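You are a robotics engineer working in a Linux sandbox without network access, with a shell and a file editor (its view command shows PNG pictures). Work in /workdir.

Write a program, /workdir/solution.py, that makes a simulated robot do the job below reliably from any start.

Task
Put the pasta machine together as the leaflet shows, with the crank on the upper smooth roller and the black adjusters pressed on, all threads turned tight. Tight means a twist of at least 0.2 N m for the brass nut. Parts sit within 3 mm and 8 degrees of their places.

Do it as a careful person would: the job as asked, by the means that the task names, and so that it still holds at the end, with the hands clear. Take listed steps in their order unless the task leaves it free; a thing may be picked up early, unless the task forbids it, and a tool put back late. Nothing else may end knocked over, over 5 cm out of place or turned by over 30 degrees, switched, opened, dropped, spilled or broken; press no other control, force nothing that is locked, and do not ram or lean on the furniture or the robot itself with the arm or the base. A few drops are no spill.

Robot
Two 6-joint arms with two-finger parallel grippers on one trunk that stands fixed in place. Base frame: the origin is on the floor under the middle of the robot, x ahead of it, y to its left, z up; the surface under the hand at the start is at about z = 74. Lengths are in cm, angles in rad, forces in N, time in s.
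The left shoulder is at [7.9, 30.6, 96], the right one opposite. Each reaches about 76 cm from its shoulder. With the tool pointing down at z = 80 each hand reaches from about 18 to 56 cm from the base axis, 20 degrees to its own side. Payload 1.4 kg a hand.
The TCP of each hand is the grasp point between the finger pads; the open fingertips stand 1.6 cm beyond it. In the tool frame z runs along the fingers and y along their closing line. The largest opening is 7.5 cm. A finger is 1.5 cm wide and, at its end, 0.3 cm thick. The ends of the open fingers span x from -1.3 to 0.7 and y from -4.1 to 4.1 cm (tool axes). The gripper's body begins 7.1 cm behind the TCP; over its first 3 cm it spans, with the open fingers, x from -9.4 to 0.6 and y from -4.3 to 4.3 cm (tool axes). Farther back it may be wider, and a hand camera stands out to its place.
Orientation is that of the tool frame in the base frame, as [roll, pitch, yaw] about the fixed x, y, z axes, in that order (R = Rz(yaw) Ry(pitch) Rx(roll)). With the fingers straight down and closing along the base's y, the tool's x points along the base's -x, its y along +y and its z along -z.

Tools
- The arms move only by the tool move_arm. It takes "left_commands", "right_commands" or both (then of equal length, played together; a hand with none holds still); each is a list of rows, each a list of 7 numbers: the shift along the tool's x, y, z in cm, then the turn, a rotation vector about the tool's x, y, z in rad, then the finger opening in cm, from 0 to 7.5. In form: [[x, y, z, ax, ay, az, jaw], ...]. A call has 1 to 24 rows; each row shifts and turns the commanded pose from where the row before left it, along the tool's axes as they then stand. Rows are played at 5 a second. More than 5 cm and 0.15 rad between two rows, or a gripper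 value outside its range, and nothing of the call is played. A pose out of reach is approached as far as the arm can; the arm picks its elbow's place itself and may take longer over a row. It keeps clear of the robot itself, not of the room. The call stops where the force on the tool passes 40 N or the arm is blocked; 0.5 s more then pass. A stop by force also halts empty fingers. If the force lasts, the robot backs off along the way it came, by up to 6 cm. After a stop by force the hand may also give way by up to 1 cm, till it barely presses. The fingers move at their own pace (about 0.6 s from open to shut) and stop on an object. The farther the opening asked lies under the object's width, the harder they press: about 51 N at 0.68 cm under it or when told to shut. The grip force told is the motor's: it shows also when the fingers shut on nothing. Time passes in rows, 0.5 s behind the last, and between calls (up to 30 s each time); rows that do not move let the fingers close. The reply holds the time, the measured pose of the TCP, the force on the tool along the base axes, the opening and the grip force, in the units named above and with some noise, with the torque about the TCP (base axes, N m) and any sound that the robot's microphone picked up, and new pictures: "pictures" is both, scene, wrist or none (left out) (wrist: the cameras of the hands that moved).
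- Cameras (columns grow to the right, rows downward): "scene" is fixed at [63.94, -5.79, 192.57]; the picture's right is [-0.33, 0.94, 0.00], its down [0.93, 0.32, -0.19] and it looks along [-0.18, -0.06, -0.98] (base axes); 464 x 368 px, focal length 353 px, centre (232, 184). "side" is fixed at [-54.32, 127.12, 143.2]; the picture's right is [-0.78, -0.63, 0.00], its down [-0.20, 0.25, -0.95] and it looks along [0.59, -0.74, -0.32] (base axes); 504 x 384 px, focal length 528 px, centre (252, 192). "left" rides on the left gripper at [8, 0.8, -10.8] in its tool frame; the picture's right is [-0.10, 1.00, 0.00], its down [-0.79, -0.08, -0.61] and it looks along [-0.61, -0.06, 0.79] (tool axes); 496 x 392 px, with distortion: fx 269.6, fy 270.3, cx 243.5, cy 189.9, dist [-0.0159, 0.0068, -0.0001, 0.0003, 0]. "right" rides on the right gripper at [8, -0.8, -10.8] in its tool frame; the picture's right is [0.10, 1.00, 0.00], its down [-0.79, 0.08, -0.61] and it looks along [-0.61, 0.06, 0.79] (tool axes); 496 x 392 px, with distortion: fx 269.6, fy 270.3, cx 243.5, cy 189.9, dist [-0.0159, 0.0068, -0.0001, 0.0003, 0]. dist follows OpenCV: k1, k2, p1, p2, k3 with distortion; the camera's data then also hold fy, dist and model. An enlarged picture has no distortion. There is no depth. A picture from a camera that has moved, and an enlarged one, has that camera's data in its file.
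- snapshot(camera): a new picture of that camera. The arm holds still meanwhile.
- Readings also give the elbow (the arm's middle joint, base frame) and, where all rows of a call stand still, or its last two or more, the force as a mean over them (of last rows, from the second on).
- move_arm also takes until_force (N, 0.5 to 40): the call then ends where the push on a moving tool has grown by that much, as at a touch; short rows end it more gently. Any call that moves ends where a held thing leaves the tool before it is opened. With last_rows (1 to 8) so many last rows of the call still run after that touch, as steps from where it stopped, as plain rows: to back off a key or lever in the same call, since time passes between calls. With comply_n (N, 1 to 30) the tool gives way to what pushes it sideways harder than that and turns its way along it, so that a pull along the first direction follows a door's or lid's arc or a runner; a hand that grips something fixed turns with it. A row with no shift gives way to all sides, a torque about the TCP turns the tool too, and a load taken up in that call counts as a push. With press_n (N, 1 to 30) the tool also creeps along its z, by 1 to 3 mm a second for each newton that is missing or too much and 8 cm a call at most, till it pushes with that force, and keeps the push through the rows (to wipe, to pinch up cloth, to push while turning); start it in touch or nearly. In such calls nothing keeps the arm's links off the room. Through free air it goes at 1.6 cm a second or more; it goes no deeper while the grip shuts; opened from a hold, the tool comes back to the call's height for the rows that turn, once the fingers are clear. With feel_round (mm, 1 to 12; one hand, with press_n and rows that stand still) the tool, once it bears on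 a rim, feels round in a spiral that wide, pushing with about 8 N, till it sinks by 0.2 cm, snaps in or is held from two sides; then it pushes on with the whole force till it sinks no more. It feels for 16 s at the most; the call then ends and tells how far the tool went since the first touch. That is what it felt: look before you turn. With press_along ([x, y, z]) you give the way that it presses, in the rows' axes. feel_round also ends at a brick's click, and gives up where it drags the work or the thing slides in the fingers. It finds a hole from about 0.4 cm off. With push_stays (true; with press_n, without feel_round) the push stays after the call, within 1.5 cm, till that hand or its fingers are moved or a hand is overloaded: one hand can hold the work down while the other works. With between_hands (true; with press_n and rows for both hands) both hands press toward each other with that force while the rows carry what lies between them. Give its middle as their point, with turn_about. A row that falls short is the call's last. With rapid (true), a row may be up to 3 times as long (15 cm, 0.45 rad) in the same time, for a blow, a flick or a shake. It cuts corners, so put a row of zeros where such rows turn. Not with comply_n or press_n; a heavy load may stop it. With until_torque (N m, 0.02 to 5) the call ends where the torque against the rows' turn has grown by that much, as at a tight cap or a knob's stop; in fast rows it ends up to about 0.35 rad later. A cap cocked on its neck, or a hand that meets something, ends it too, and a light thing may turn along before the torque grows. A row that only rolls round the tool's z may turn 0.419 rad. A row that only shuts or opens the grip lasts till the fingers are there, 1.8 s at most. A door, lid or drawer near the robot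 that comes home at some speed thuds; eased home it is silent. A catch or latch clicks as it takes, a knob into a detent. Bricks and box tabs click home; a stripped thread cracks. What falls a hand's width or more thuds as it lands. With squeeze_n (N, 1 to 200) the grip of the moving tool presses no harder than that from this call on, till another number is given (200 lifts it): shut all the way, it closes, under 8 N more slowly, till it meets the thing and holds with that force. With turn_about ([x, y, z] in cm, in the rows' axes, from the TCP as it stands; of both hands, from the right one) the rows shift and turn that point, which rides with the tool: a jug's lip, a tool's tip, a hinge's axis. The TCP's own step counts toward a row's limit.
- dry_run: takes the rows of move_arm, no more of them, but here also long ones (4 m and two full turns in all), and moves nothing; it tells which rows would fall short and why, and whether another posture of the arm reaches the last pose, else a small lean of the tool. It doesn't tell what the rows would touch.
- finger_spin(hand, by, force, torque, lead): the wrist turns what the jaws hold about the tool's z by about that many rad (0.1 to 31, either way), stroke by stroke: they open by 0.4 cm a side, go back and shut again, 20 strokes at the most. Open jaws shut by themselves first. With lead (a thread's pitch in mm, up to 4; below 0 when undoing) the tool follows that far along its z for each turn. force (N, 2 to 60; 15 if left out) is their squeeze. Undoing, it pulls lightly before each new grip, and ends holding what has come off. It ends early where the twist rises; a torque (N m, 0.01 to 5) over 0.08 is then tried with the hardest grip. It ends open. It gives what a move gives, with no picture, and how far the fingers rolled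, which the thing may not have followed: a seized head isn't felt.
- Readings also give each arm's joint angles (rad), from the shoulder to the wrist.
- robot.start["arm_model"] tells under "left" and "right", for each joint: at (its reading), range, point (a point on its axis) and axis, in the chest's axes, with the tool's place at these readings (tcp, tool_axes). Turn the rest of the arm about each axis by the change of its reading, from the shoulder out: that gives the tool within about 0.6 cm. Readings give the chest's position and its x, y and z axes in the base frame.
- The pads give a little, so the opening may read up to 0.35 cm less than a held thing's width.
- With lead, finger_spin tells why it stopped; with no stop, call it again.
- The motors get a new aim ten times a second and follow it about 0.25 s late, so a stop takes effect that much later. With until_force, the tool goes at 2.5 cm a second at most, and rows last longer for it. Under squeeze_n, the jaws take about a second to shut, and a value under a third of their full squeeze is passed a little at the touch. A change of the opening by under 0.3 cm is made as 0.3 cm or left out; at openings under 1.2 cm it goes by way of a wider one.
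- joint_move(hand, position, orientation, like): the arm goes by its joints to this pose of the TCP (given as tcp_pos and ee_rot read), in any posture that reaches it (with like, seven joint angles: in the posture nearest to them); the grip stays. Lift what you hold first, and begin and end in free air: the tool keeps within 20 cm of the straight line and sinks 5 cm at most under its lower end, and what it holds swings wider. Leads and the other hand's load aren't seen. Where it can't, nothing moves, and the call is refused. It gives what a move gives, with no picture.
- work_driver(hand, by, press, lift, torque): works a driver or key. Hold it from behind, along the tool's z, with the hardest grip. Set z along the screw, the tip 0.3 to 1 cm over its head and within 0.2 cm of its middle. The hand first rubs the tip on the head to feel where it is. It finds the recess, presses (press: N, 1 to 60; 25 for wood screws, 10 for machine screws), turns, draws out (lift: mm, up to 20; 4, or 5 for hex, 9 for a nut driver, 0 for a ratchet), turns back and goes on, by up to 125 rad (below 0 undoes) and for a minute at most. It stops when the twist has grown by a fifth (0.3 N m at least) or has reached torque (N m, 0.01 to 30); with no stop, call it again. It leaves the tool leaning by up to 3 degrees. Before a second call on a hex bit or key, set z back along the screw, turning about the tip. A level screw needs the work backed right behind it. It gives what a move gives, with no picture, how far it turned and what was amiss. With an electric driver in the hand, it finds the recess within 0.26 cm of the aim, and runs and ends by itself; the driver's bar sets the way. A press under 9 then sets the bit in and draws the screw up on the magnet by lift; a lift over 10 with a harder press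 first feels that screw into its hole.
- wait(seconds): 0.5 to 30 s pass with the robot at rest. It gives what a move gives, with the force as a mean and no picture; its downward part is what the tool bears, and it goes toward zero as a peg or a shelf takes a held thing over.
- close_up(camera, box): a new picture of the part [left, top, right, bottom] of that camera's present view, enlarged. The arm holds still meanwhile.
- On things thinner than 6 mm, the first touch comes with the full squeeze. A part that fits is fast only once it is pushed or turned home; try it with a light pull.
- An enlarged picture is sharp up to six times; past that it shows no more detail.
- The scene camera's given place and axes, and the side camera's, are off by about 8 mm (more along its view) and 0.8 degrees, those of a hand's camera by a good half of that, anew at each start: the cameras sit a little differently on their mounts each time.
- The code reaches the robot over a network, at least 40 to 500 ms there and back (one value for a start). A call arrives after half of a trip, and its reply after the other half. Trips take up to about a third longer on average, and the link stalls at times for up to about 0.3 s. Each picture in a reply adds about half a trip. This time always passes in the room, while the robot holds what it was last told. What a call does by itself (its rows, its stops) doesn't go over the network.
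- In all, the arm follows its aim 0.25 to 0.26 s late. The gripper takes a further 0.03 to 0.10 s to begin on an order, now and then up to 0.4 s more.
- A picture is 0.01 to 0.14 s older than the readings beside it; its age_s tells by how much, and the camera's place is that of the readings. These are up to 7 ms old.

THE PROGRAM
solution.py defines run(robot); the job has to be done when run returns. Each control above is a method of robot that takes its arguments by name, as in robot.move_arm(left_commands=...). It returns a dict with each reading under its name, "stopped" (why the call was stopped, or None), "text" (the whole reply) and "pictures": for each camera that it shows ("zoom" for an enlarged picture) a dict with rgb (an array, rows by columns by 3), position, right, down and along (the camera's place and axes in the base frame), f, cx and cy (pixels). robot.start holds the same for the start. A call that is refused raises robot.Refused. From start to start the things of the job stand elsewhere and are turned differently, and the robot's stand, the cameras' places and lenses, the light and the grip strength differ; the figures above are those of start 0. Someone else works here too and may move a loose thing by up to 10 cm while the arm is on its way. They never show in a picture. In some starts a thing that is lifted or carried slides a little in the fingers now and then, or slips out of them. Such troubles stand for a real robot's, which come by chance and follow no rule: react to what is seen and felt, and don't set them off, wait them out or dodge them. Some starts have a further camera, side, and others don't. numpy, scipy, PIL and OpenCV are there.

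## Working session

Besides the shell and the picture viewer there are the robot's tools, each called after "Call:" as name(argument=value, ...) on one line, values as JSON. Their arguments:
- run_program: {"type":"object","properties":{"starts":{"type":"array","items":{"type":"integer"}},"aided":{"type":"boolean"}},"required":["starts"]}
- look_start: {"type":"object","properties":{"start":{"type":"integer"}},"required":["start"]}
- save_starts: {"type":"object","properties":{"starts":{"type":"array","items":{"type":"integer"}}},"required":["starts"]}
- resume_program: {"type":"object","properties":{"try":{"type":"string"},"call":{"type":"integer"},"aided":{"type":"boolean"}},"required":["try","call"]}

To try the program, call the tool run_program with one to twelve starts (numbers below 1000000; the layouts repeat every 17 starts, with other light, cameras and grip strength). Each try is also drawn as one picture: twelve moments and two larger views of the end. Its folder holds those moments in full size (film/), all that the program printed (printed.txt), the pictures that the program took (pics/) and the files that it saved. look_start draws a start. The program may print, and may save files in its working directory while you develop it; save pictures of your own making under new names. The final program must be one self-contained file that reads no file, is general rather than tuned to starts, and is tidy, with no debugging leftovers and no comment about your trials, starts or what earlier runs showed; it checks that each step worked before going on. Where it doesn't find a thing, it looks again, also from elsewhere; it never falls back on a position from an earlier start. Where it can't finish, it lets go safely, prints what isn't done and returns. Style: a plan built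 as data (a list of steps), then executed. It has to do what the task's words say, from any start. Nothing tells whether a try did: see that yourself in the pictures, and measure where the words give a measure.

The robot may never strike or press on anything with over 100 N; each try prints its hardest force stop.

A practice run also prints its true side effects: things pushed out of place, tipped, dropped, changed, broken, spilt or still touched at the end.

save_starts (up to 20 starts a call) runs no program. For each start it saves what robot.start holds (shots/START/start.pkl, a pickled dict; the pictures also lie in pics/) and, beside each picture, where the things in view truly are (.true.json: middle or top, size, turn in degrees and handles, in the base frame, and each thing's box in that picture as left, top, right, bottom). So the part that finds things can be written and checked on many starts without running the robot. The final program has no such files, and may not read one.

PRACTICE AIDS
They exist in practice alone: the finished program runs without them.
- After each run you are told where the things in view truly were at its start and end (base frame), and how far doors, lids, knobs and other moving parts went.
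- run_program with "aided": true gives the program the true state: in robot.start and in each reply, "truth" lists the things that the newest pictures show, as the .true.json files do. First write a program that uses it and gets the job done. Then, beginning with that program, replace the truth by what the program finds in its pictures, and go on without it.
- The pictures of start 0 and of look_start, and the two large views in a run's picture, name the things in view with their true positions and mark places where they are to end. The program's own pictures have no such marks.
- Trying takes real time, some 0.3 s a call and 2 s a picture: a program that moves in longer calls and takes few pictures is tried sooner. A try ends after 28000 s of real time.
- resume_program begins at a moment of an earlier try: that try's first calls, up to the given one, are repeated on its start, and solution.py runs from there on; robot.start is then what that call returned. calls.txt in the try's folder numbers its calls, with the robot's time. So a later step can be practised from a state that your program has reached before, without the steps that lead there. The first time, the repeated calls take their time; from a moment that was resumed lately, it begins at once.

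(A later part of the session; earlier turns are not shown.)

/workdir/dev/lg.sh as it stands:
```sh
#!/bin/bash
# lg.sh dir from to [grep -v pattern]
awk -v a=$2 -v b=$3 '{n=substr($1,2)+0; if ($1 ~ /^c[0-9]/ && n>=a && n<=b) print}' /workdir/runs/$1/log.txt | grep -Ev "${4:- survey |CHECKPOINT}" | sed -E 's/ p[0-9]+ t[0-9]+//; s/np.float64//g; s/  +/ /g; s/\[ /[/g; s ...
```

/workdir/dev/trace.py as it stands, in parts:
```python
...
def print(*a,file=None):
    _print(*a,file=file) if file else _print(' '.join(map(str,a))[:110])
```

```bash
cd /workdir; grep -E "GRIP|pick|TROUBLE|LOST" runs/052_start65/log.txt | cut -c1-260 | head -40; echo ----; grep -E "GRIP|TROUBLE|LOST" runs/052_start64/log.txt | cut -c1-260 | head -30; echo ---; grep -E "GRIP|TROUBLE|LOST" runs/052_start81/log.txt | cut -c1-260 | head -30; wc -l src/*.py
```

```text
c60 p41 t113 GRIP side frame r 53.9 tilt 33 rv [0. 0. 0.] w 1.4 cost 0.0 [0.  0.  7.8]
c62 p42 t119 pick right side frame off 0.23 2.1 room 1.92 margin 0.84
c77 p44 t147 GRIP brass nut r 66.2 tilt 50 rv [0. 0. 0.] w 2.4 cost 0.7 [0.   0.88 2.09]
c79 p45 t154 pick right brass nut off 0.40 0.4 room 0.43 margin 0.48
c95 p48 t192 GRIP slide block r 68.8 tilt 50 rv [  0.  -0. -32.] w 2.4 cost 7.0 [0.57 0.91 2.25]
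c98 p49 t199 pick left slide block off 0.13 0.4 room 0.67 margin 0.20
c113 p51 t227 GRIP slide block r 72.2 tilt 58 rv [20.  2. 11.] w 1.9 cost 7.1 [-1.09 -0.48  2.04]
c116 p52 t242 pick left slide block off 0.24 1.1 room 0.11 margin 0.06
c123 p52 t256 TROUBLE the fingers missed the slide block
c165 p85 t306 TROUBLE no hand can get at the slide block
c205 p118 t359 TROUBLE no hand can get at the slide block
c219 p129 t378 TROUBLE no hand can get at the slide block
c259 p162 t429 TROUBLE no hand can get at the slide block
----
c38 p22 t86 GRIP slide block r 62.9 tilt 42 rv [0. 0. 0.] w 1.9 cost 3.0 [-0.67  0.    2.09]
c55 p25 t125 GRIP slide block r 66.1 tilt 50 rv [-0. -0. 22.] w 1.9 cost 5.2 [-0.71 -0.29  1.99]
c72 p29 t158 GRIP slide block r 66.7 tilt 128 rv [0. 0. 0.] w 1.9 cost 3.9 [-1.14  0.    0.36]
c75 p30 t162 GRIP slide block r 66.9 tilt 54 rv [0. 0. 0.] w 1.9 cost 3.0 [-0.81  0.    1.94]
c91 p34 t203 GRIP slide block r 68.9 tilt 55 rv [-12.  -2.  22.] w 1.9 cost 6.4 [0.99 0.58 2.05]
c108 p38 t239 TROUBLE no hand can get at the slide block
c125 p52 t246 GRIP slide block r 72.3 tilt 58 rv [  2.  20. -11.] w 2.4 cost 7.1 [0.48 1.09 2.04]
---
c67 p44 t123 GRIP slide block r 62.9 tilt 42 rv [0. 0. 0.] w 1.9 cost 3.0 [-0.67  0.    2.09]
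c84 p47 t162 GRIP slide block r 65.9 tilt 50 rv [ 0. -0. 11.] w 1.9 cost 4.1 [-0.75 -0.15  1.99]
c93 p49 t185 LOST slide block [ 42.56 -46.66  77.43]
c93 p49 t185 TROUBLE the slide block slipped out of the fingers
c111 p61 t219 GRIP slide block r 68.9 tilt 55 rv [12.  2. 22.] w 1.9 cost 6.4 [-0.99 -0.58  2.05]
c129 p65 t262 GRIP slide block r 72.2 tilt 58 rv [  2.  20. -11.] w 2.4 cost 7.1 [0.48 1.09 2.04]
c142 p68 t290 LOST slide block [ 51.25 -45.28  77.15]
c142 p68 t290 TROUBLE the slide block slipped out of the fingers
    86 src/a_geom.py
    87 src/b_kin.py
   177 src/c_shape.py
    48 src/c_tground.py
   119 src/d_parts.py
    44 src/d_tool.py
   355 src/e_view.py
   238 src/f_find.py
   126 src/g_kinds.py
   113 src/h_calib.py
   226 src/i_arm.py
   373 src/j_world.py
   220 src/k_motion.py
   193 src/l_plan.py
   198 src/m_handle.py
   384 src/m_seat.py
   112 src/m_thread.py
    73 src/m_tpress.py
   129 src/n_job.py
   100 src/o_run.py
  3401 total
```

```bash
cd /workdir; cat src/g_kinds.py
```

```text
# ---------------------------------------------------------------- kinds of things: how they rest and how they are gripped

class Rest:
    """One way of lying on the table, and how far a thing may depart from it when it lies on a rack.

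    fee is the price of putting a thing down like this."""

    def __init__(self, shape, R=np.eye(4), turns=2 * math.pi, lift=0.0, slack=0.08, tilt=(0.4, 0.4), fee=0.0):
        self.down = shift(z=-apply(R, shape.corners)[:, 2].min()) @ R
        self.T, self.turns, self.slack, self.tilt, self.fee = moved(self.down, (0, 0, lift)), turns, slack, tilt, fee

    def spread(self, T, sideways, yaw=10.0):
        return spread((sideways, sideways, self.slack), (*self.tilt, yaw), T @ inv(self.T))


class Grip:
    """A tool pose in a part's frame, for fingers that open by slack. A poor grip serves only to bring the part to a handier place."""

    def __init__(self, T, width, slack, cost, poor, settled):
        self.T, self.width, self.slack, self.cost, self.poor, self.settled = T, width, slack, cost, poor, settled

    def room(self, solids):
        """How close the open hand comes to the part itself."""
        balls = hand_balls(self.width + self.slack)
        balls = np.vstack([balls - (0, 0, back, 0) for back in (0, 0.7, 1.5, 3)])
        return (solids.distance(apply(self.T, balls[:, :3])) - balls[:, 3]).min()


def grips(point, closing, width, pitches, backs, approach=-EZ, cost=0.0, poor=False, skews=(0,), banks=(0,), depth=0.0, slack=1.3):
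    """Grips that close on a point: skewed about the approach, banked toward one finger, tipped about the closing line
    and held back along the fingers. depth is the part's size across the closing line, which widens a skewed grip."""
    found = []
    for across, pitch, back, askew, bank in itertools.product((closing, -closing), pitches, backs, skews, banks):
        square = pose(point, np.array([np.cross(across, approach), across, approach]).T)
        reach = turn(EY, -pitch * DEG) @ shift(z=-back)
        price = cost + 3 * poor + 2 * (back - backs[0]) + abs(askew) / 10 + abs(bank) / 10
        span = width * math.cos(askew * DEG) + depth * math.sin(abs(askew) * DEG)
        found.append(Grip(square @ turn(EZ, askew * DEG) @ turn(EX, bank * DEG) @ reach, width,
                          (0.8 if poor else slack) + span - width, price, poor, square @ reach))
    return found


class Kind:
    def __init__(self, name, shape, girth, rests, grips=(), axis=EZ, order=1, weight=0.2, sure=0.65):
        self.name, self.shape, self.girth, self.weight, self.sure = name, shape, girth, weight, sure
        solids = Solids([(shape, np.eye(4))])
        self.grips = [grip for grip in grips if grip.room(solids) > -0.1]
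        self.rests = [Rest(shape, **rest) for rest in rests]
        self.twins = np.array([turn(axis, k * 2 * math.pi / order) for k in range(order)])

    def rest_of(self, T):
        return max(self.rests, key=lambda rest: (rest.T @ self.twins)[:, 2, :3].dot(T[2, :3]).max())

    def twin_nearest(self, T, reference):
        """Of the poses in which the thing looks the same, the one most like the reference."""
        poses = T @ self.twins
        return poses[np.einsum("nij,ij->n", poses[:, :3, :3], reference[:3, :3]).argmax()]


HALF, QUARTER, ROUND = math.pi, math.pi / 2, 72
SKEWS = (-32, -22, -11, 0, 11, 22, 32)
TIPS = (-56, -50, -42, -33, -22, -11, 0, 11, 22, 33, 42, 50, 56)
RIGHTING = [sign * a for a in (38, 45, 52, 70, 90, 110, 128, 135, 142, 160, 180) for sign in (1, -1)]
UPSIDE_DOWN = turn(EY, HALF)

ROD = 8.3
BASE = Kind("base", base_shape(), 3.0, [{}], [g for x in (-ROD, ROD) for a in range(0, 180, 15)
                                             for g in grips((x, 0, 5.8), rot(EZ * a * DEG) @ EX, 2.0, (42, 50), (0.3,))])
FRAME = Kind("side frame", frame_shape(), 1.0,
             [dict(turns=HALF, lift=0.7, slack=0.3, tilt=(0.7, 1.5), fee=20.0), dict(R=turn(EY, QUARTER), tilt=(3, 3), slack=0.3, fee=12.0)],
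             grips((0, 0, 7.8), EX, 1.4, TIPS, (0.0, 0.8), slack=3.6) + grips((0, 0, 7.8), EX, 1.4, TIPS, (0.0, 0.8), cost=3)
             + grips((0, 0, 6.5), EY, 5.7, RIGHTING[:10], (1.1, 1.45), poor=True)
             + [g for side in (1, -1) for z in (5.8, 8.3) for g in grips((0, 0, z), EY, 5.7, TIPS[::2], (1.3,), side * EX, z - 5, True)]
             + [g for side in (1, -1) for y in (5.37, -5.37)
                for g in grips((0, y, 7.5), EY, 2.45, TIPS[::2], (1.4,), side * EX, 4, True, (-18, 0, 18), depth=0.4)]
             + [g for point, approach in (((0, 5, 2.5), -EY), ((0, -5, 2.5), EY), ((0, 5, 6.5), -EY), ((0, -5, 6.5), EY), ((0, 0, 1.7), EZ))
                for g in grips(point, EX, 1.4, TIPS[::2], (0.4,), approach, 2, True)], order=2, weight=3.9)
RIBBED, SMOOTH = (Kind(name + " roller", roller_shape(name == "ribbed"), 1.0, [dict(lift=0.8, slack=0.7, tilt=(0.1, 2))],
                       grips((0, 0, 0), EY, 2.6, TIPS[2:-2], (0.4, 0.8))
                       + [g for x in (-6, -3, 0, 3, 6) for g in grips((x, 0, 0), EY, 2.6, (-42, -20, 0, 20, 42), (0.7, 1.3), cost=abs(x) / 2, poor=True)],
                       EX, ROUND, weight, sure=0.55) for name, weight in (("ribbed", 3.0), ("smooth", 4.2)))
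SPINDLE = Shape().rod(0, (0, 0), -7.5, 7.5, 1.3).rod(0, (0, 0), -11.2, 11.2, 0.66).finish()
GEAR = np.array([(x, math.cos(a * DEG), math.sin(a * DEG)) for x in (-9.95, -9.65, -9.35) for a in range(0, 360, 15)])
BLOCK = Kind("slide block", block_shape(), 0.6,
             [dict(turns=HALF), dict(R=turn(EX, QUARTER), tilt=(6, 0.4), fee=8.0), dict(R=turn(EY, QUARTER), tilt=(0.4, 6), fee=12.0),
              dict(R=UPSIDE_DOWN, turns=HALF, fee=12.0)],
             grips((0, 0, 1.6), EX, 2.4, TIPS, (0.8, 1.15))
             + [g for closing, width, depth in ((EX, 2.4, 1.9), (EY, 1.9, 2.4))
                for g in grips((0, 0, 1.35), closing, width, (0, 22, 42, 50, 54, 56), (1.0, 1.4), poor=True, skews=SKEWS, depth=depth)
                + [g for z, bank, cost in ((1.25, 12, 0), (1.3, 20, 1), (1.55, 31, 8))
                   for g in grips((0, 0, z), closing, width, (54, 56), (1.4,), -EZ, cost, True, SKEWS[1:-1], (-bank, bank), depth)]
                + grips((0, 0, 1.25), closing, width, RIGHTING, (1.0, 1.45), poor=True)], order=2, weight=0.05)
BAR = Kind("top bar", bar_shape(), 0.6,
           [dict(lift=0.6, slack=0.7, tilt=(8, 3)), dict(R=turn(EY, QUARTER), fee=12.0), dict(R=turn(EY, -QUARTER), fee=12.0),
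            dict(R=UPSIDE_DOWN @ turn(EX, 5.7 * DEG), tilt=(1, 3), fee=12.0), dict(R=turn(EX, QUARTER), fee=30.0)],
           grips((0, 0, 0.7), EX, 1.6, TIPS, (0.9, 1.2)) + grips((0, -2, 0.7), EX, 1.6, TIPS, (0.9, 1.2), cost=1)
           + grips((0, 1.6, 0.7), EX, 1.6, TIPS, (0.9, 1.2), cost=1)
           + [g for y in (-5.8, 5.8) for g in grips((0, y, 0.8), EX, 1.6, (-56, -45, 45, 56), (1.3,), cost=2, poor=True, skews=(-20, 0, 20), depth=1.5)]
           + [g for a in range(-45, 46, 15) for g in grips((0, 3.5, 1.8), rot(EZ * a * DEG) @ EY, 0.6, TIPS, (1.2,), cost=abs(a) / 20, poor=True)]
           + grips((0, 3.5, 1.7), EY, 0.6, RIGHTING[:6], (1.4,), poor=True) + grips((0, 2, 0.6), EX, 1.6, RIGHTING, (1.0, 1.4), poor=True)
           + [g for side in (1, -1) for g in grips((0, 0, 0.6), EZ, 1.2, TIPS[2:-2], (1.1,), approach=side * EX, poor=True)],
           weight=1.0)
PIN = with_pin(Shape(0.05)).finish()
FLIPS = np.array([shift(z=0.6) @ R @ shift(z=-0.6) for R in (np.eye(4), turn(EZ, HALF), turn(EY, HALF), turn(EX, HALF))])
NUT = Kind("brass nut", nut_shape(), 0.7, [dict(turns=0), dict(R=turn(EY, QUARTER), fee=8.0), dict(R=UPSIDE_DOWN, turns=0, fee=12.0)],
           grips((0, 0, 1.35), EX, 2.44, TIPS, (0.8, 1.15)) + grips((0, 0, 1.2), EX, 2.44, RIGHTING, (1.0, 1.45), poor=True)
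           + grips((0, 0, 1.35), EX, 2.44, (56,), (1.1, 1.4), poor=True, banks=(-20, -12, 0, 12, 20))
           + grips((0, 0, 1.6), EX, 2.44, (56,), (1.4,), cost=6, poor=True, banks=(-31, 31))
           + grips((0, 0, 0.95), EZ, 1.9, (0,), (0.7, 1.2), EX, poor=True, skews=(-15, 0, 15), depth=2.0), order=ROUND)
GUARD = Kind("gear guard", guard_shape(), 1.2, [{}] + [dict(R=turn(axis, side * QUARTER), fee=12.0) for axis in (EY, EX) for side in (1, -1)],
             grips((-0.85, 0, 10.0), EY, 5.0, TIPS, (0.9, 1.2)) + grips((-0.85, 0, 10.0), EX, 0.94, TIPS, (0.9, 1.2), cost=9)
             + grips((-0.85, 0, 9.9), EY, 5.0, RIGHTING[:10], (1.45,), cost=2, poor=True)
             + grips((-0.85, 0, 10.0), EX, 0.94, TIPS, (0.9,), poor=True, skews=(-15, 0, 15), depth=1.5)
             + grips((-0.85, 0, 10.0), EX, 0.94, RIGHTING[6:10], (0.9,), cost=3, poor=True), weight=1.0)
ADJUSTER = Kind("adjuster", adjuster_shape(), 0.6, [dict(R=turn(EY, QUARTER), tilt=(0.4, 6)), dict(turns=0), dict(R=UPSIDE_DOWN, turns=0, fee=12.0)],
                grips((0, 0, 2.7), EX, 2.3, (0, *range(-135, -29, 15), *range(30, 136, 15)), (0.3, 0.8, 1.1))
                + grips((0, 0, 2.5), EX, 2.3, RIGHTING[12:], (1.0, 1.4), poor=True)
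                + grips((0, 0, 1.7), EZ, 3.4, (0,), (0.7, 1.2), EX, poor=True, skews=(-15, 0, 15), depth=2.0), order=ROUND, weight=0.1)
CRANK = Kind("crank", crank_shape(), 0.7, [dict(R=turn(EX, side * QUARTER)) for side in (1, -1)],
             [g for side in (1, -1) for g in grips((5.6, 0, -5.5), EZ, 2.0, TIPS[2:-2], (0.8, 1.0), -side * EY)
              + grips((5.6, 0, -5.5), EZ, 2.0, TIPS, (1.2,), -side * EY, poor=True, skews=(-20, 0, 20), depth=2.0)
              + grips((2.95, 0, -2.8), EX, 0.5, TIPS, (1.1,), -side * EY, poor=True, skews=(-20, 0, 20), depth=2.0)], weight=0.8, sure=0.6)
ROLLER_RACK = Kind("roller rack", roller_rack_shape(), 2.5, [dict(turns=HALF)])
FRAME_RACK = Kind("frame rack", frame_rack_shape(), 1.0, [dict(turns=HALF)])
BAR_RACK = Kind("bar rack", bar_rack_shape(), 0.5, [dict(turns=HALF)])
KIT = {GUARD: 1, FRAME: 2, RIBBED: 2, SMOOTH: 2, BAR: 2, CRANK: 1, BLOCK: 4, NUT: 2, ADJUSTER: 2, ROLLER_RACK: 1, FRAME_RACK: 1, BAR_RACK: 1}
```

```bash
cd /workdir; cat src/m_handle.py
```

```text
# ---------------------------------------------------------------- picking up and putting down

def look_at_held(world, arm, grasps=None, freedom=1.0, view=None):
    """Finds how the held thing sits in the fingers, searching more widely if it has slid."""
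    view = view or world.close_up(arm, apply(arm.tool @ arm.grasp, arm.held.shape.corners), 1.5)
    poses, fits = [arm.tool @ grasp for grasp in grasps or [arm.grasp]], []
    for scale in (freedom, 3.0):
        cov = spread(scale * np.array([0.25, 0.1, 0.25]), scale * np.array([2.0, 4.0, 2.0]), arm.tool)
        fits.append(world.sight_held(arm, view, poses, cov, arm.tool[:3, 3]))
        if fits[0].support > 0.62:
            break
    best = fits[-1] if fits[-1].support > fits[0].support + 0.06 else fits[0]
    if best.support > 0.35:
        arm.hold = inv(view.T) @ best.T
    return best.support


def refute(world, thing):
    world.forget(thing)
    world.refuted += [(thing.kind, thing.sighted_at), (thing.kind, thing.centre)]


def examine(world, thing):
    """Places a loose thing anew by a look from above, or else strikes it out."""
    thing.examined, arm = True, arm_beside(world, thing.centre)
    look_from_elsewhere(world, arm, apply(thing.T, thing.shape.outline), [thing])
    if not world.sight_thing(arm, thing):
        refute(world, thing)
        raise Trouble(f"the {thing.kind.name} is not where it was")


def arm_beside(world, point):
    """The arm on whose side a point lies, with the other one out of its way."""
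    return use(world, min(world.arms.values(), key=lambda arm: np.linalg.norm(arm.kin.root - point)))


def search_closely(world, kind):
    """Looks for a missing part with the hands' cameras: in and round the machine, where one fell, and then all over the table."""
    patch = np.array([(x, y, 1.0) for x in np.linspace(-7, 7, 6) for y in np.linspace(-7, 7, 6)])
    places = [apply(world.machine, (x, 0, 1.2)) for x in (0, 0, -13, 13)] + world.drops.get(kind, [])[-1:]
    for place in places + [(x, y, world.level) for y in (-40, -20, 0, 20, 40, -57, 57) for x in (38, 58)]:
        points = patch + place
        if world.on_table(points.mean(0)):
            arm = arm_beside(world, points.mean(0))
            look_from_elsewhere(world, arm, points[world.obstacles().distance(points) > 0.3])
            if world.scan(arm, kind, points.mean(0)):
                return


def close_fingers(arm, width):
    jaws = [width + 0.25, width - 0.2, 0.0, 0.0] if width > 1.2 else [0.0, 0.0]
    arm.jaw = 0.0
    arm.play([[0, 0, 0, 0, 0, 0, min(jaw, WIDEST)] for jaw in jaws])


def pick(world, arm, thing, T, grip):
    """Takes a loose thing; gives False, with the hand still empty, if another grip is due.

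    A grip that comes to nothing stays on the list of letdowns, which makes it dearer from then on."""
    kind, planned = thing.kind, T @ grip.T
    world.letdowns.append((arm, planned))
    try:
        travel(world, arm, planned @ shift(z=-STAND_OFF), grip.width + grip.slack, rest=2)
    except NoWay:
        return False
    if not world.sight_thing(arm, thing):
        examine(world, thing)
        return False
    T = kind.twin_nearest(thing.T, T)
    tool = T @ grip.T
    distance, angle = gap(tool, planned)
    room = clearance(world, arm, tool, grip.width + grip.slack, world.obstacles([thing]))[0]
    trace("pick", arm.hand, kind.name, "off %.2f %.1f room %.2f margin %.2f" % (distance, angle / DEG, room, arm.kin.margin(tool)[0]))
    if distance > 1.5 or angle > 12 * DEG:
        world.letdowns.pop()
        return False
    if arm.kin.margin(tool)[0] < 0 or room < -0.1:
        return False
    arm.reach(tool @ shift(z=-2.2), 0.25)
    if np.linalg.norm(arm.miss(tool @ shift(z=-2.2))) > 0.8:
        return False
    arm.reach(tool, 0.2, tries=2)
    slip = inv(arm.tool) @ tool
    slip = pose(slip[:3, 3] * (1, 0, 1), rot(rotvec(slip) * EY))
    close_fingers(arm, grip.width)
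    if arm.width < max(0.25, 0.6 * grip.width - 0.2) or arm.width > grip.width + 1.2:
        let_go(world, arm, grip.width + grip.slack + 0.5)
        raise Trouble(f"the fingers missed the {kind.name}")
    world.letdowns.pop()
    grasps = [slip @ inv(grip.settled), slip @ inv(grip.T)]
    arm.held, arm.hold, arm.load, arm.gripped = thing, inv(arm.mount) @ grasps[0], kind.weight, grip
    arm.glide(moved(arm.tool, (0, 0, 2.8)), 0.9, rest=2)
    check_hold(world, arm)
    support = look_at_held(world, arm, grasps[:1 + grip.poor])
    if support < 0.76 and kind.shape.radius < 2.5 and is_turned_over(world, arm, support):
        trace("POOR: TURNED OVER")
        thing.T = tool @ arm.grasp
        put_away(world, arm)
    return bool(arm.held)


def is_turned_over(world, arm, support):
    """Whether a small part fits the picture of the fingers much better with another side up."""
    hold, centre = arm.hold, pose(arm.held.shape.centre)
    grasps = [arm.grasp @ centre @ turn(axis, k * QUARTER) @ inv(centre) for axis in (EX, EY) for k in (1, 2, 3)]
    if look_at_held(world, arm, grasps) < support + 0.1:
        arm.hold = hold
    return arm.hold is not hold


class Slipped(Trouble):
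    """A part has left the fingers."""


def lose(world, arm):
    """Notes that the held thing has fallen; gives its name."""
    thing, arm.held, arm.load = arm.held, None, 0.0
    trace("LOST", thing.kind.name, apply(arm.tool @ arm.grasp, thing.shape.centre))
    world.forget(thing)
    world.fallen.add(thing.kind)
    world.drops.setdefault(thing.kind, []).append((*arm.tool[:2, 3], world.level))
    return thing.kind.name


def check_hold(world, arm):
    if arm.held and arm.width < 0.25:
        raise Slipped(f"the {lose(world, arm)} slipped out of the fingers")


def let_go(world, arm, opening):
    """Takes the strain off the arm, opens the fingers and draws them straight back."""
    arm.relax()
    arm.held, arm.load = None, 0.0
    arm.grip(opening)
    arm.glide(arm.tool @ shift(z=-STAND_OFF), 1.2, free=False)


def put_down(world, arm, T):
    """Stands the held thing on the table, at T or a twin of it."""
    thing = arm.held
    tools = T @ thing.kind.twins @ inv(arm.grasp)
    room = np.minimum(arm.kin.margin(tools), 0.3) - 0.1 * np.arccos(-tools[:, 2, 2].clip(-1, 1))
    tool = thing.kind.twin_nearest(T, T) @ inv(arm.grasp) if arm.kin.margin(T @ inv(arm.grasp))[0] > 0.02 else tools[room.argmax()]
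    travel(world, arm, moved(tool, (0, 0, 2.5)))
    check_hold(world, arm)
    look_at_held(world, arm, freedom=0.5)
    tool = thing.kind.twin_nearest(T, tool @ arm.grasp) @ inv(arm.grasp)
    arm.glide(moved(tool, (0, 0, 0.5)), 1.0)
    arm.load = 0.0
    arm.glide(moved(tool, (0, 0, -0.45)), 0.35, free=False, rest=2)
    landed = arm.tool @ arm.grasp
    trace("put", thing.kind.name, landed[:3, 3] - T[:3, 3])
    thing.T, thing.cov = moved(landed, (0, 0, world.level - apply(landed, thing.shape.corners)[:, 2].min())), spread((0.2, 0.2, 0.1), 2)
    thing.fell, thing.score = False, 1.0
    let_go(world, arm, arm.width + max(1.0, arm.gripped.slack))


def put_away(world, arm):
    """Stands the held thing on any free spot, or else back where it was taken from."""
    for spared in (world.reserved(), ()):
        T = handiest(free_spots(world, arm.held, spared, holder=arm), world.obstacles())
        if T is not None:
            break
    put_down(world, use(world, arm), arm.held.T if T is None else T)


def use(world, arm):
    """Gets the other arm out of the way."""
    park(world, arm.partner)
    return arm


def set_aside(world, thing, spared=()):
    """Moves a loose part to a free spot within easy reach, after any that are in the way."""
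    thing.shifts += 1
    for _ in range(6):
        chain = plan_move(world, thing, None, spared)
        if chain is None:
            make_room(world, [thing])
            continue
        start, column, spot = chain[0]
        arm, T, grip = start.choice(column)
        if pick(world, use(world, arm), thing, T, grip):
            return put_down(world, arm, spot.choice(column)[1])
    raise Trouble(f"no grip works for the {thing.kind.name}")


def make_room(world, things):
    """Takes away a part that keeps the hands from one of these; a doubtful one is first looked at from close by."""
    for thing in things:
        if not thing.examined and (thing.fell or thing.score < 0.75):
            return examine(world, thing)
        blocker = blocker_of(world, thing)
        if blocker:
            return set_aside(world, blocker, [thing.centre + [(x, y, 0) for x in (-16, 8) for y in (-12, 12)]])
    for thing in [t for t in things if t.score < 0.7]:
        refute(world, thing)
    raise Trouble(f"no hand can get at the {things[0].kind.name}")
```

```bash
cd /workdir; bash dev/lg.sh 052_start65 108 126 | cut -c1-220; ls runs/052_start65 runs/052_start65/ov | head -80; sed -n '110,126p' runs/052_start65/calls.txt | cut -c1-250
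```

```text
c108 held slide block support .79 seen 157 [-.02 0. .01] [.02 -.07 .02] width 2.89
c110 put slide block [.37 -.4 .31]
c113 GRIP slide block r 72.2 tilt 58 rv [20. 2. 11.] w 1.9 cost 7.1 [-1.09 -.48 2.04]
c116 rivals [((.79), 1.0, .0, 0)]
c116 thing slide block score .79 [.04 .26 -.03] turn 1.1 [78.26 29.09 74.99]
c116 pick left slide block off .24 1.1 room .11 margin .06
c123 TROUBLE the fingers missed the slide block
runs/052_start65:
calls.txt
film
film.png
log.txt
ov
pics
printed.txt
rec.pkl
solution.py
view_138.pkl
view_15.pkl
view_152.pkl
view_165.pkl
view_179.pkl
view_192.pkl
view_205.pkl
view_219.pkl
view_233.pkl
view_246.pkl
view_259.pkl
view_273.pkl
view_28.pkl
view_286.pkl
view_299.pkl
view_41.pkl

runs/052_start65/ov:
0015_machine.jpg
0015_machine.pkl
0028_machine.jpg
0028_machine.pkl
0041_machine.jpg
0041_machine.pkl
0044_machine.jpg
0044_machine.pkl
0046_machine.jpg
0046_machine.pkl
0048_machine.jpg
0048_machine.pkl
0050_machine.jpg
0050_machine.pkl
0053_machine.jpg
0053_machine.pkl
0055_machine.jpg
0055_machine.pkl
0058_machine.jpg
0058_machine.pkl
0060_machine.jpg
0060_machine.pkl
0062_side_frame.jpg
0062_side_frame.pkl
0069_held.jpg
0069_held.pkl
0072_held.jpg
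0072_held.pkl
0079_brass_nut.jpg
0079_brass_nut.pkl
0084_held.jpg
0084_held.pkl
0085_held.jpg
0085_held.pkl
0088_held.jpg
0088_held.pkl
0098_slide_block.jpg
0098_slide_block.pkl
0105_held.jpg
0105_held.pkl
0108_held.jpg
0108_held.pkl
0116_slide_block.jpg
0116_slide_block.pkl
0138_machine.jpg
0138_machine.pkl
0152_machine.jpg
0152_machine.pkl
0165_machine.jpg
0165_machine.pkl
0179_machine.jpg
0179_machine.pkl
110 222.3 s move_arm
111 223.5 s move_arm
112 224.9 s move_arm
113 227.1 s move_arm
114 241.2 s move_arm
115 242.4 s move_arm
116 242.7 s close_up
117 245.1 s move_arm
118 247.3 s move_arm
119 249.5 s move_arm
120 251.1 s move_arm
121 252.3 s move_arm
122 253.7 s move_arm
123 256.1 s move_arm
124 257.4 s wait
125 263.6 s move_arm
126 265.8 s move_arm
```

```bash
cd /workdir; cat src/i_arm.py; cat dev/t_bite.py; cat /tmp/x.py
```

```text
# ---------------------------------------------------------------- the arms

class Friction:
    """Learns how far each joint's command has to lead it, from the lead that is left when the joint stops."""

    LOCAL = np.array([1.5, 2.5, 2.5, 2.5, 2.0, 2.0]) * 1e-3

    def __init__(self):
        base, per_load = np.array([6, 9, 8, 19, 15, 14]) * 1e-3, np.array([0, 1.7, 1.6, 4, 4, 0]) * 1e-3
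        self.terms = np.stack([base, per_load, *np.zeros((3, 6))], 1)
        self.P = np.array([np.diag(np.square([0.3 * b, 0.3 * p, 0.5 * p, l, l])) for b, p, l in zip(base, per_load, self.LOCAL)])
        self.posture = np.zeros(6)

    @staticmethod
    def features(way, torque):
        return np.stack([way, way * np.abs(torque), torque, way, np.ones(6)], 1)

    def lead(self, way, torque):
        return (self.terms * self.features(way, torque)).sum(1)

    def learn(self, q, way, torque, lead):
        keep = np.ones(5)
        keep[3:] = math.exp(-0.03 - np.linalg.norm(q - self.posture) / 0.6)
        self.posture, self.terms = q, self.terms * keep
        self.P = self.P * np.outer(keep, keep) + np.eye(5) * (1 - keep ** 2) * self.LOCAL[:, None, None] ** 2
        surprise = lead - self.lead(way, torque)
        for j, row in enumerate(self.features(way, torque)):
            if way[j]:
                pull = self.P[j] @ row
                total = row @ pull + 0.8e-3 ** 2
                total = max(total, surprise[j] ** 2 / 16)
                self.terms[j] += pull * surprise[j] / total
                self.P[j] -= np.outer(pull, pull) / total


class Arm:
    """One arm: where it truly is, and commands that take it to true poses in spite of friction."""

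    def __init__(self, robot, hand, calibration):
        self.robot, self.hand, self.calibration = robot, hand, calibration
        self.kin, self.friction = Kinematics(robot.start, hand), Friction()
        self.command = read_pose(robot.start, hand)
        self.lens = robot.start["pictures"][hand]
        self.stated_mount = inv(self.command) @ camera_pose(self.lens)
        self.jaw, self.load, self.adrift, self.calls, self.heard = WIDEST, 0.0, True, 0, ""
        self.held, self.hold, self.gripped, self.partner = None, None, None, None
        self.note(robot.start)

    def note(self, reply):
        """Takes in the readings of a reply; pose and joint readings together are steadier than either."""
        q, T = read_joints(reply, self.hand), read_pose(reply, self.hand)
        weights = np.repeat([1 / 0.01, 1 / 1e-3], 3)
        J = self.kin.jacobian(q, T[:3, 3]) * weights[:, None]
        self.read = q + np.linalg.solve(J.T @ J + np.eye(6) / 0.4e-3 ** 2, J.T @ (weights * offset_of(T, self.kin.forward(q))))
        self.width, self.reply = reply[self.hand + "_grip_width"], reply
        self.aim = self.kin.solve(self.command)[0][0]
        self.torque = self.kin.holding_torque(self.read) + STIFFNESS * (self.aim - self.read)

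    @property
    def q(self):
        return self.read + self.calibration.error(self.hand, self.torque)

    @property
    def tool(self):
        return self.kin.forward(self.q)

    @property
    def mount(self):
        return self.calibration.mount(self.hand, self.stated_mount)

    @property
    def camera(self):
        return self.tool @ self.mount

    @property
    def grasp(self):
        """The held thing's pose in the tool frame."""
        return self.mount @ self.hold

    def solids(self):
        """Shapes and poses of the arm, its hand and what that holds."""
        held = [(self.held.shape, self.tool @ self.grasp)] if self.held else []
        joints = [self.kin.root, *self.kin.solve(self.tool)[2][0]]
        return [(hand_shape(self.width), self.tool), (WRIST, self.tool), *map(limb, joints, joints[1:]), *held]

    def lowest(self, tools, openings):
        """The height of the hand's lowest point at each of these tool poses."""
        balls = hand_balls(0, self.stated_mount[1, 3])
        heights = tools[:, 2, :3] @ balls[:, :3].T - balls[:, 3]
        fingers = heights[:, :2 * len(FINGER)].min(1) - np.abs(tools[:, 2, 1]) * openings / 2
        return tools[:, 2, 3] + np.minimum(fingers, heights[:, 2 * len(FINGER):].min(1))

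    def balls(self, tools, opening):
        """Centres (n, balls, 3) and radii of the balls that fill hand and arm at these tool poses."""
        tools, own = np.reshape(tools, (-1, 4, 4)), hand_balls(opening, self.stated_mount[1, 3])
        elbow, wrist, centre = np.moveaxis(self.kin.solve(tools)[2], 1, 0)
        links = [a + s * (b - a) for a, b in ((self.kin.root + 0 * elbow, elbow), (elbow, wrist)) for s in np.linspace(0.2, 1, 5)]
        links = np.stack(links + [(wrist + centre) / 2], 1)
        hand = own[:, :3] @ tools[:, :3, :3].transpose(0, 2, 1) + tools[:, None, :3, 3]
        return np.concatenate([hand, links], 1), np.concatenate([own[:, 3], np.full(links.shape[1], LINK_RADIUS)])

    def torque_for(self, q, force, point=None):
        """Joint torques with which the hand pushes with this force (N) at a point of the tool frame."""
        at = apply(self.kin.forward(q), (0, 0, 0) if point is None else point)
        return self.kin.jacobian(q, at)[:3].T @ force / 100

    def aims(self, path, force=(0, 0, 0), point=None):
        """Commanded joint angles that make the true ones follow a path, and the way each joint is last driven."""
        stuck, way, aims = self.q, np.zeros(6), []
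        for q in path:
            driven = np.abs(q - stuck) > 0.0008
            way = np.where(driven, np.sign(q - stuck), way)
            stuck = np.where(driven, q, stuck)
            own = self.kin.holding_torque(q)
            extra = self.torque_for(q, EZ * self.load) + self.torque_for(q, np.array(force, float), point)
            lead = self.friction.lead(way, own + extra) + extra / STIFFNESS
            aims.append(stuck - self.calibration.error(self.hand, own + STIFFNESS * lead) + lead)
        return aims, way

    def rows(self, aims):
        """Rows that lead the commanded pose through these joint angles."""
        rows = []
        for q in aims:
            start, goal = self.command, self.kin.forward(np.clip(q, self.kin.least, self.kin.limits[:, 1]))
            distance, angle = gap(start, goal)
            count = math.ceil(max(distance / 4.9, angle / 0.147, 1e-6))
            for k in range(count):
                after = between(start, goal, (k + 1) / count)
                step = inv(self.command) @ after
                rows.append([*step[:3, 3].tolist(), *rotvec(step).tolist(), self.jaw])
                self.command = after
        return rows

    def still(self, count):
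        return [[0, 0, 0, 0, 0, 0, self.jaw]] * count

    def halted(self, reply):
        """After a stop the commands of both arms start afresh at about the read poses."""
        for arm in (self, self.partner):
            arm.command, arm.adrift = read_pose(reply, arm.hand), True
            arm.note(reply)

    def play(self, rows, **options):
        for first in range(0, len(rows), 24):
            reply = self.robot.move_arm(**{self.hand + "_commands": rows[first:first + 24]}, **options)
            self.heard, self.calls = self.heard + str(reply.get("heard", "")), self.calls + 1
            if reply["stopped"]:
                trace("stopped", self.hand, reply["stopped"])
                self.halted(reply)
                if "left the tool" in reply["stopped"]:
                    self.note(self.robot.wait(seconds=1.0))
                return False
            self.adrift |= "out of reach" in reply["text"]
        self.note(reply)
        return True

    def anchor(self):
        """Sets the commanded pose, which creeps off its reckoning over many calls, to a known one; needs free air."""
        here = self.kin.forward(self.read)
        for T in (self.command, here)[int(gap(self.command, here)[0] > 3):]:
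            try:
                reply = self.robot.joint_move(hand=self.hand, position=T[:3, 3].tolist(),
                                              orientation=Rotation.from_matrix(T[:3, :3]).as_euler("xyz").tolist())
            except self.robot.Refused:
                continue
            self.command, self.adrift, self.calls = T, False, 0
            return self.note(reply)

    def follow(self, path, free=True, rest=1, force=(0, 0, 0), point=None):
        """Moves along true joint angles; in free air the outcome teaches the friction model."""
        aims, way = self.aims(path, force, point)
        before = self.q
        done = self.play(self.rows(aims) + self.still(rest))
        if done and free and not self.adrift:
            extra = self.torque_for(self.read, EZ * self.load)
            own = self.kin.holding_torque(self.read) + extra
            lead = self.aim - self.read - extra / STIFFNESS
            record("friction", self.hand, self.read, way, own, lead, self.friction.lead(way, own), self.q - before, path[-1] - self.q, len(path), rest)
            self.friction.learn(self.read, way, own, lead)
        return done

    def line(self, goal, step, start=None):
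        start = self.tool if start is None else start
        distance, angle = gap(start, goal)
        count = math.ceil(max(distance, 25 * angle, 0.01) / step)
        shares = np.arange(1, count + 1) / count
        if count > 1:
            shares = np.concatenate([[0.25 / count], shares[:-1], [1 - 0.3 / count, 1]])
        return list(self.kin.solve(np.array([between(start, goal, s) for s in shares]))[0])

    def glide(self, goal, step=1.5, **options):
        return self.follow(self.line(goal, step), **options)

    def miss(self, goal, point=(0, 0, 0)):
        """From a point of the tool frame to where it would be at the goal."""
        return apply(goal, point) - apply(self.tool, point)

    def reach(self, goal, tolerance, point=(0, 0, 0), tries=3, step=1.0):
        """Glides to a pose through free air, and again while a point of the tool misses its place by too much."""
        for _ in range(tries):
            if not self.glide(goal, step):
                raise Trouble(f"the {self.hand} hand met something")
            record("reach", self.hand, self.miss(goal, point))
            if np.linalg.norm(self.miss(goal, point)) < tolerance:
                break

    def relax(self):
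        """Brings the command back to where the arm is, so that it presses on nothing."""
        self.play(self.rows([(self.aim + self.read) / 2, self.read]))

    def grip(self, opening, **options):
        self.jaw = float(np.clip(opening, 0, WIDEST))
        return self.play(self.still(2), **options)


def play_together(rows):
    """Plays rows for both arms at once."""
    length = max(map(len, rows.values())) + 2
    rows = {arm: own + arm.still(length - len(own)) for arm, own in rows.items()}
    leader = next(iter(rows))
    for first in range(0, length, 24):
        reply = leader.robot.move_arm(**{arm.hand + "_commands": own[first:first + 24] for arm, own in rows.items()})
        if reply["stopped"]:
            return leader.halted(reply)
    for arm in rows:
        arm.note(reply)
from t_plan import *
w=true_world(13); arm=w.arms['right']; root=arm.kin.root
def cloud(kind):
    P=kind.shape.surface(0.09); S=Solids([(kind.shape,np.eye(4))]); return P
def firm(P,T,width,d):
    L=apply(inv(T@shift(d[0],0,d[1])),P)
    L=L[(L[:,2]<1.55)&(L[:,0]<0.6)&(L[:,0]>np.interp(L[:,2],FIN_Z,FIN_BACK)+.05)]
    if len(L)<5: return False
    a,b=L[L[:,1]>L[:,1].max()-.07],L[L[:,1]<L[:,1].min()+.07]
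    span=np.ptp(L[:,1])
    c=np.argmax(np.abs(T[:2,1]))
    if min(np.abs(apply(T@shift(d[0],0,d[1]),k)[:,c]).max() for k in (a,b))<width/2-.06: return False
    return np.linalg.norm(a[::2,None,::2]-b[None,::2,::2],axis=2).min()<span*math.tan(22*DEG)
def tol(P,T,width):
    best=-1
    for m in (0,.1,.2,.3,.4,.5,.6,.7):
        if not all(firm(P,T,width,(m*math.cos(a),m*math.sin(a))) for a in np.arange(8)*math.pi/4): break
        best=m
    return best
rs=np.arange(60,78,.2)
def reach(G):
    best=0
    for yaw in range(0,360,6):
        Ts=np.array([moved(turn(EZ,yaw*DEG)@G,(root[0]+r,root[1],74)) for r in rs]); ok=arm.kin.margin(Ts)>.02
        if ok.any(): best=max(best,rs[ok].max())
    return best
if __name__=='__main__':
  P=cloud(BLOCK); S=Solids([(BLOCK.shape,np.eye(4))])
  for closing,width,depth in ((EX,2.4,1.9),(EY,1.9,2.4)):
    for bank,pitch in ((0,54),(0,56),(12,56),(20,56),(25,56),(31,56)):
        row=[]
        for z in (1.15,1.3,1.45,1.6,1.75):
          for back in (.6,.8,1.0,1.2,1.4):
            g=grips((0,0,z),closing,width,(pitch,),(back,),poor=True,banks=(bank,),depth=depth)[0]
            low=arm.lowest(g.T[None],np.array([g.width+g.slack]))[0]
            if low>.08 and g.room(S)>-.1: row.append((tol(P,g.T,width),round(reach(g.T),1),z,back,round(low,2)))
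        front=[r for r in row if not any(o[0]>=r[0] and o[1]>=r[1] and o[:2]!=r[:2] for o in row)]
        g=grips((0,0,1.75 if bank else 1.6),closing,width,(54,),(1.4,),poor=True,banks=(bank,),depth=depth)[0]
        print('now',tol(P,g.T,width),width,bank,pitch,' '.join('t%.1f r%.1f(z%.2f b%.1f l%.2f)'%r for r in sorted(front)[::-1][:3]),flush=True)
_pick=pick
def pick(world,arm,thing,T,grip):
    r=np.linalg.norm(thing.centre[:2]-arm.kin.root[:2])
    trace('GRIP',thing.kind.name,'r %.1f tilt %.0f rv %s w %.1f cost %.1f'%(r,math.degrees(math.acos(-grip.T[2,2])),(rotvec(grip.T@inv(grip.settled))/DEG).round(0),grip.width,grip.cost),grip.T[:3,3])
    return _pick(world,arm,thing,T,grip)
def main(robot):
    world=World(robot); look_over_table(world); learn_arms(world,4)
    far=lambda t:min(np.linalg.norm(t.centre[:2]-a.kin.root[:2]) for a in world.arms.values())
    for _ in range(7):
        todo=sorted([t for t in world.loose() if t.kind in (BLOCK,NUT,ADJUSTER) and far(t)>62 and t.score>.6 and t.shifts<2],key=far)
        if not todo: break
        try: set_aside(world,todo[0])
        except Trouble as e:
            trace('TROUBLE',e); print(e); get_clear(world)
            for a in world.arms.values():
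                if a.held: put_away(world,a)
            look_over_table(world)
```

```bash
cd /workdir; ls runs/052_start65/film runs/052_start65/pics | head -30; python3 - <<'E'
import pickle,numpy as np
np.set_printoptions(precision=2,suppress=True,linewidth=200)
r=pickle.load(open('runs/052_start65/rec.pkl','rb'))
print(type(r),len(r))
import collections
print(collections.Counter(x[0] if not isinstance(x[0],int) else x[1] for x in r))
for x in r:
    if isinstance(x[0],int) and 112<=x[0]<=124: print(str(x)[:400])
E
cat dev/trace.py
```

```text
runs/052_start65/film:
00_0s.png
01_31s.png
02_78s.png
03_108s.png
04_143s.png
05_182s.png
06_241s.png
07_286s.png
08_323s.png
09_360s.png
10_429s.png
11_484s.png

runs/052_start65/pics:
000_left.json
000_left.png
000_right.json
000_right.png
000_scene.json
000_scene.png
000_side.json
000_side.png
006_scene.json
006_scene.png
007_zoom.json
007_zoom.png
008_zoom.json
008_zoom.png
009_zoom.json
<class 'tuple'> 11
import pickle, sys, os, traceback
np.set_printoptions(precision=2,suppress=True,linewidth=200)
cv2.setNumThreads(1)
_LOG=open('log.txt','w',buffering=1); _REC=open('rec.pkl','wb'); _T0=time.time(); _N=[0,0,0.0]
def trace(*a): print('c%d p%d t%.0f'%tuple(_N),*a,file=_LOG)
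def record(*a): pickle.dump(a,_REC); _REC.flush()
class Counted:
    def __init__(s,r): s.r=r; s.start=r.start; s.Refused=r.Refused
    def __getattr__(s,n):
        def call(**k):
            _N[0]+=1; out=getattr(s.r,n)(**k); _N[1]+=bool(out.get('pictures')); _N[2]=out.get('time',_N[2])
            odd=[l for l in out.get('text','').split('\n') if l and not l.startswith(('time','left_','right_','chest','stops so','left joints','right joints','picture','zoom','camera'))]
            if odd and n!='close_up' and n!='snapshot': trace('TEXT',odd,repr(out.get('heard')))
            return out
        return call
def _names():
    d={id(v):k for k,v in globals().items() if isinstance(v,(type,Kind,Shape)) and getattr(v,'__module__',__name__)==__name__}
    d.update({id(v.shape):k+'.shape' for k,v in globals().items() if isinstance(v,Kind)}); d.update({id(s):'SEATS[%d]'%k for k,s in enumerate(SEATS)}); return d
def checkpoint(world,tag):
    if isinstance(tag,list): world._done=tag; tag=len(tag)
    names=_names()
    class P(pickle.Pickler):
        def persistent_id(s,o): return 'ROBOT' if o is world.robot else names.get(id(o))
        def reducer_override(s,o):
            return (getattr,(type(o),'__new__')) if False else NotImplemented
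    with open('state_%d.pkl'%_N[0],'wb') as f: P(f,protocol=1).dump(world)
    trace('CHECKPOINT',tag,'real %.0f cpu %.0f'%(time.time()-_T0,time.process_time()))
def restore(robot,f):
    class U(pickle.Unpickler):
        def persistent_load(s,n): return robot if n=='ROBOT' else eval(n)
    return U(open(f,'rb')).load()
_run=run
def main(robot): _run(robot)
def resume(robot,f):
    world=restore(robot,f); plan=make_plan(); carry_out(world,plan,{plan[k] for k in world._done})
def run(robot):
    try: main(Counted(robot))
    except Exception: trace(traceback.format_exc()); print('CRASH')
    import resource; trace('END real %.0f cpu %.0f rss %d'%(time.time()-_T0,time.process_time(),resource.getrusage(0).ru_maxrss/1024))
def snap(tag,view,bodies):
    os.makedirs('ov',exist_ok=True); im=view.rgb[:,:,::-1].copy(); bl=Solids((b.shape,b.T) for b in bodies)
    for b in bodies:
        if b.matched:
            e=view.visible(b.shape,b.T,bl,250)
            for p in view.project(apply(b.T,e[:,:3])): cv2.circle(im,(int(p[0]*8),int(p[1]*8)),5,(255,255,0),-1,cv2.LINE_AA,3)
    cv2.imwrite('ov/%04d_%s.jpg'%(_N[0],tag.replace(' ','_')),im)
    names=_names()
    pickle.dump(dict(rgb=cv2.imencode('.jpg',view.rgb,[cv2.IMWRITE_JPEG_QUALITY,96,cv2.IMWRITE_JPEG_SAMPLING_FACTOR,cv2.IMWRITE_JPEG_SAMPLING_FACTOR_444])[1],f=view.f,c=view.c,size=view.size,T=view.T,
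        bodies=[(names.get(id(b.shape)) or b.shape.solid_list,b.T,b.matched) for b in bodies]),open('ov/%04d_%s.pkl'%(_N[0],tag.replace(' ','_')),'wb'))
def record_view(v):
    w=copy.copy(v); w.maps={}; w.paints=None; d=dict(w.__dict__); d['rgb']=cv2.imencode('.jpg',v.rgb,[cv2.IMWRITE_JPEG_QUALITY,97,cv2.IMWRITE_JPEG_SAMPLING_FACTOR,cv2.IMWRITE_JPEG_SAMPLING_FACTOR_444])[1]
    pickle.dump(d,open('view_%d.pkl'%_N[0],'wb'))
_print=print
def print(*a,file=None):
    _print(*a,file=file) if file else _print(' '.join(map(str,a))[:110])Traceback (most recent call last):
  File "<stdin>", line 6, in <module>
    self.update(iterable, **kwds)
    ~~~~~~~~~~~^^^^^^^^^^^^^^^^^^
    _count_elements(self, iterable)
    ~~~~~~~~~~~~~~~^^^^^^^^^^^^^^^^
  File "<stdin>", line 6, in <genexpr>
TypeError: 'int' object is not subscriptable
```

View /workdir/runs/052_start65/ov/0116_slide_block.jpg

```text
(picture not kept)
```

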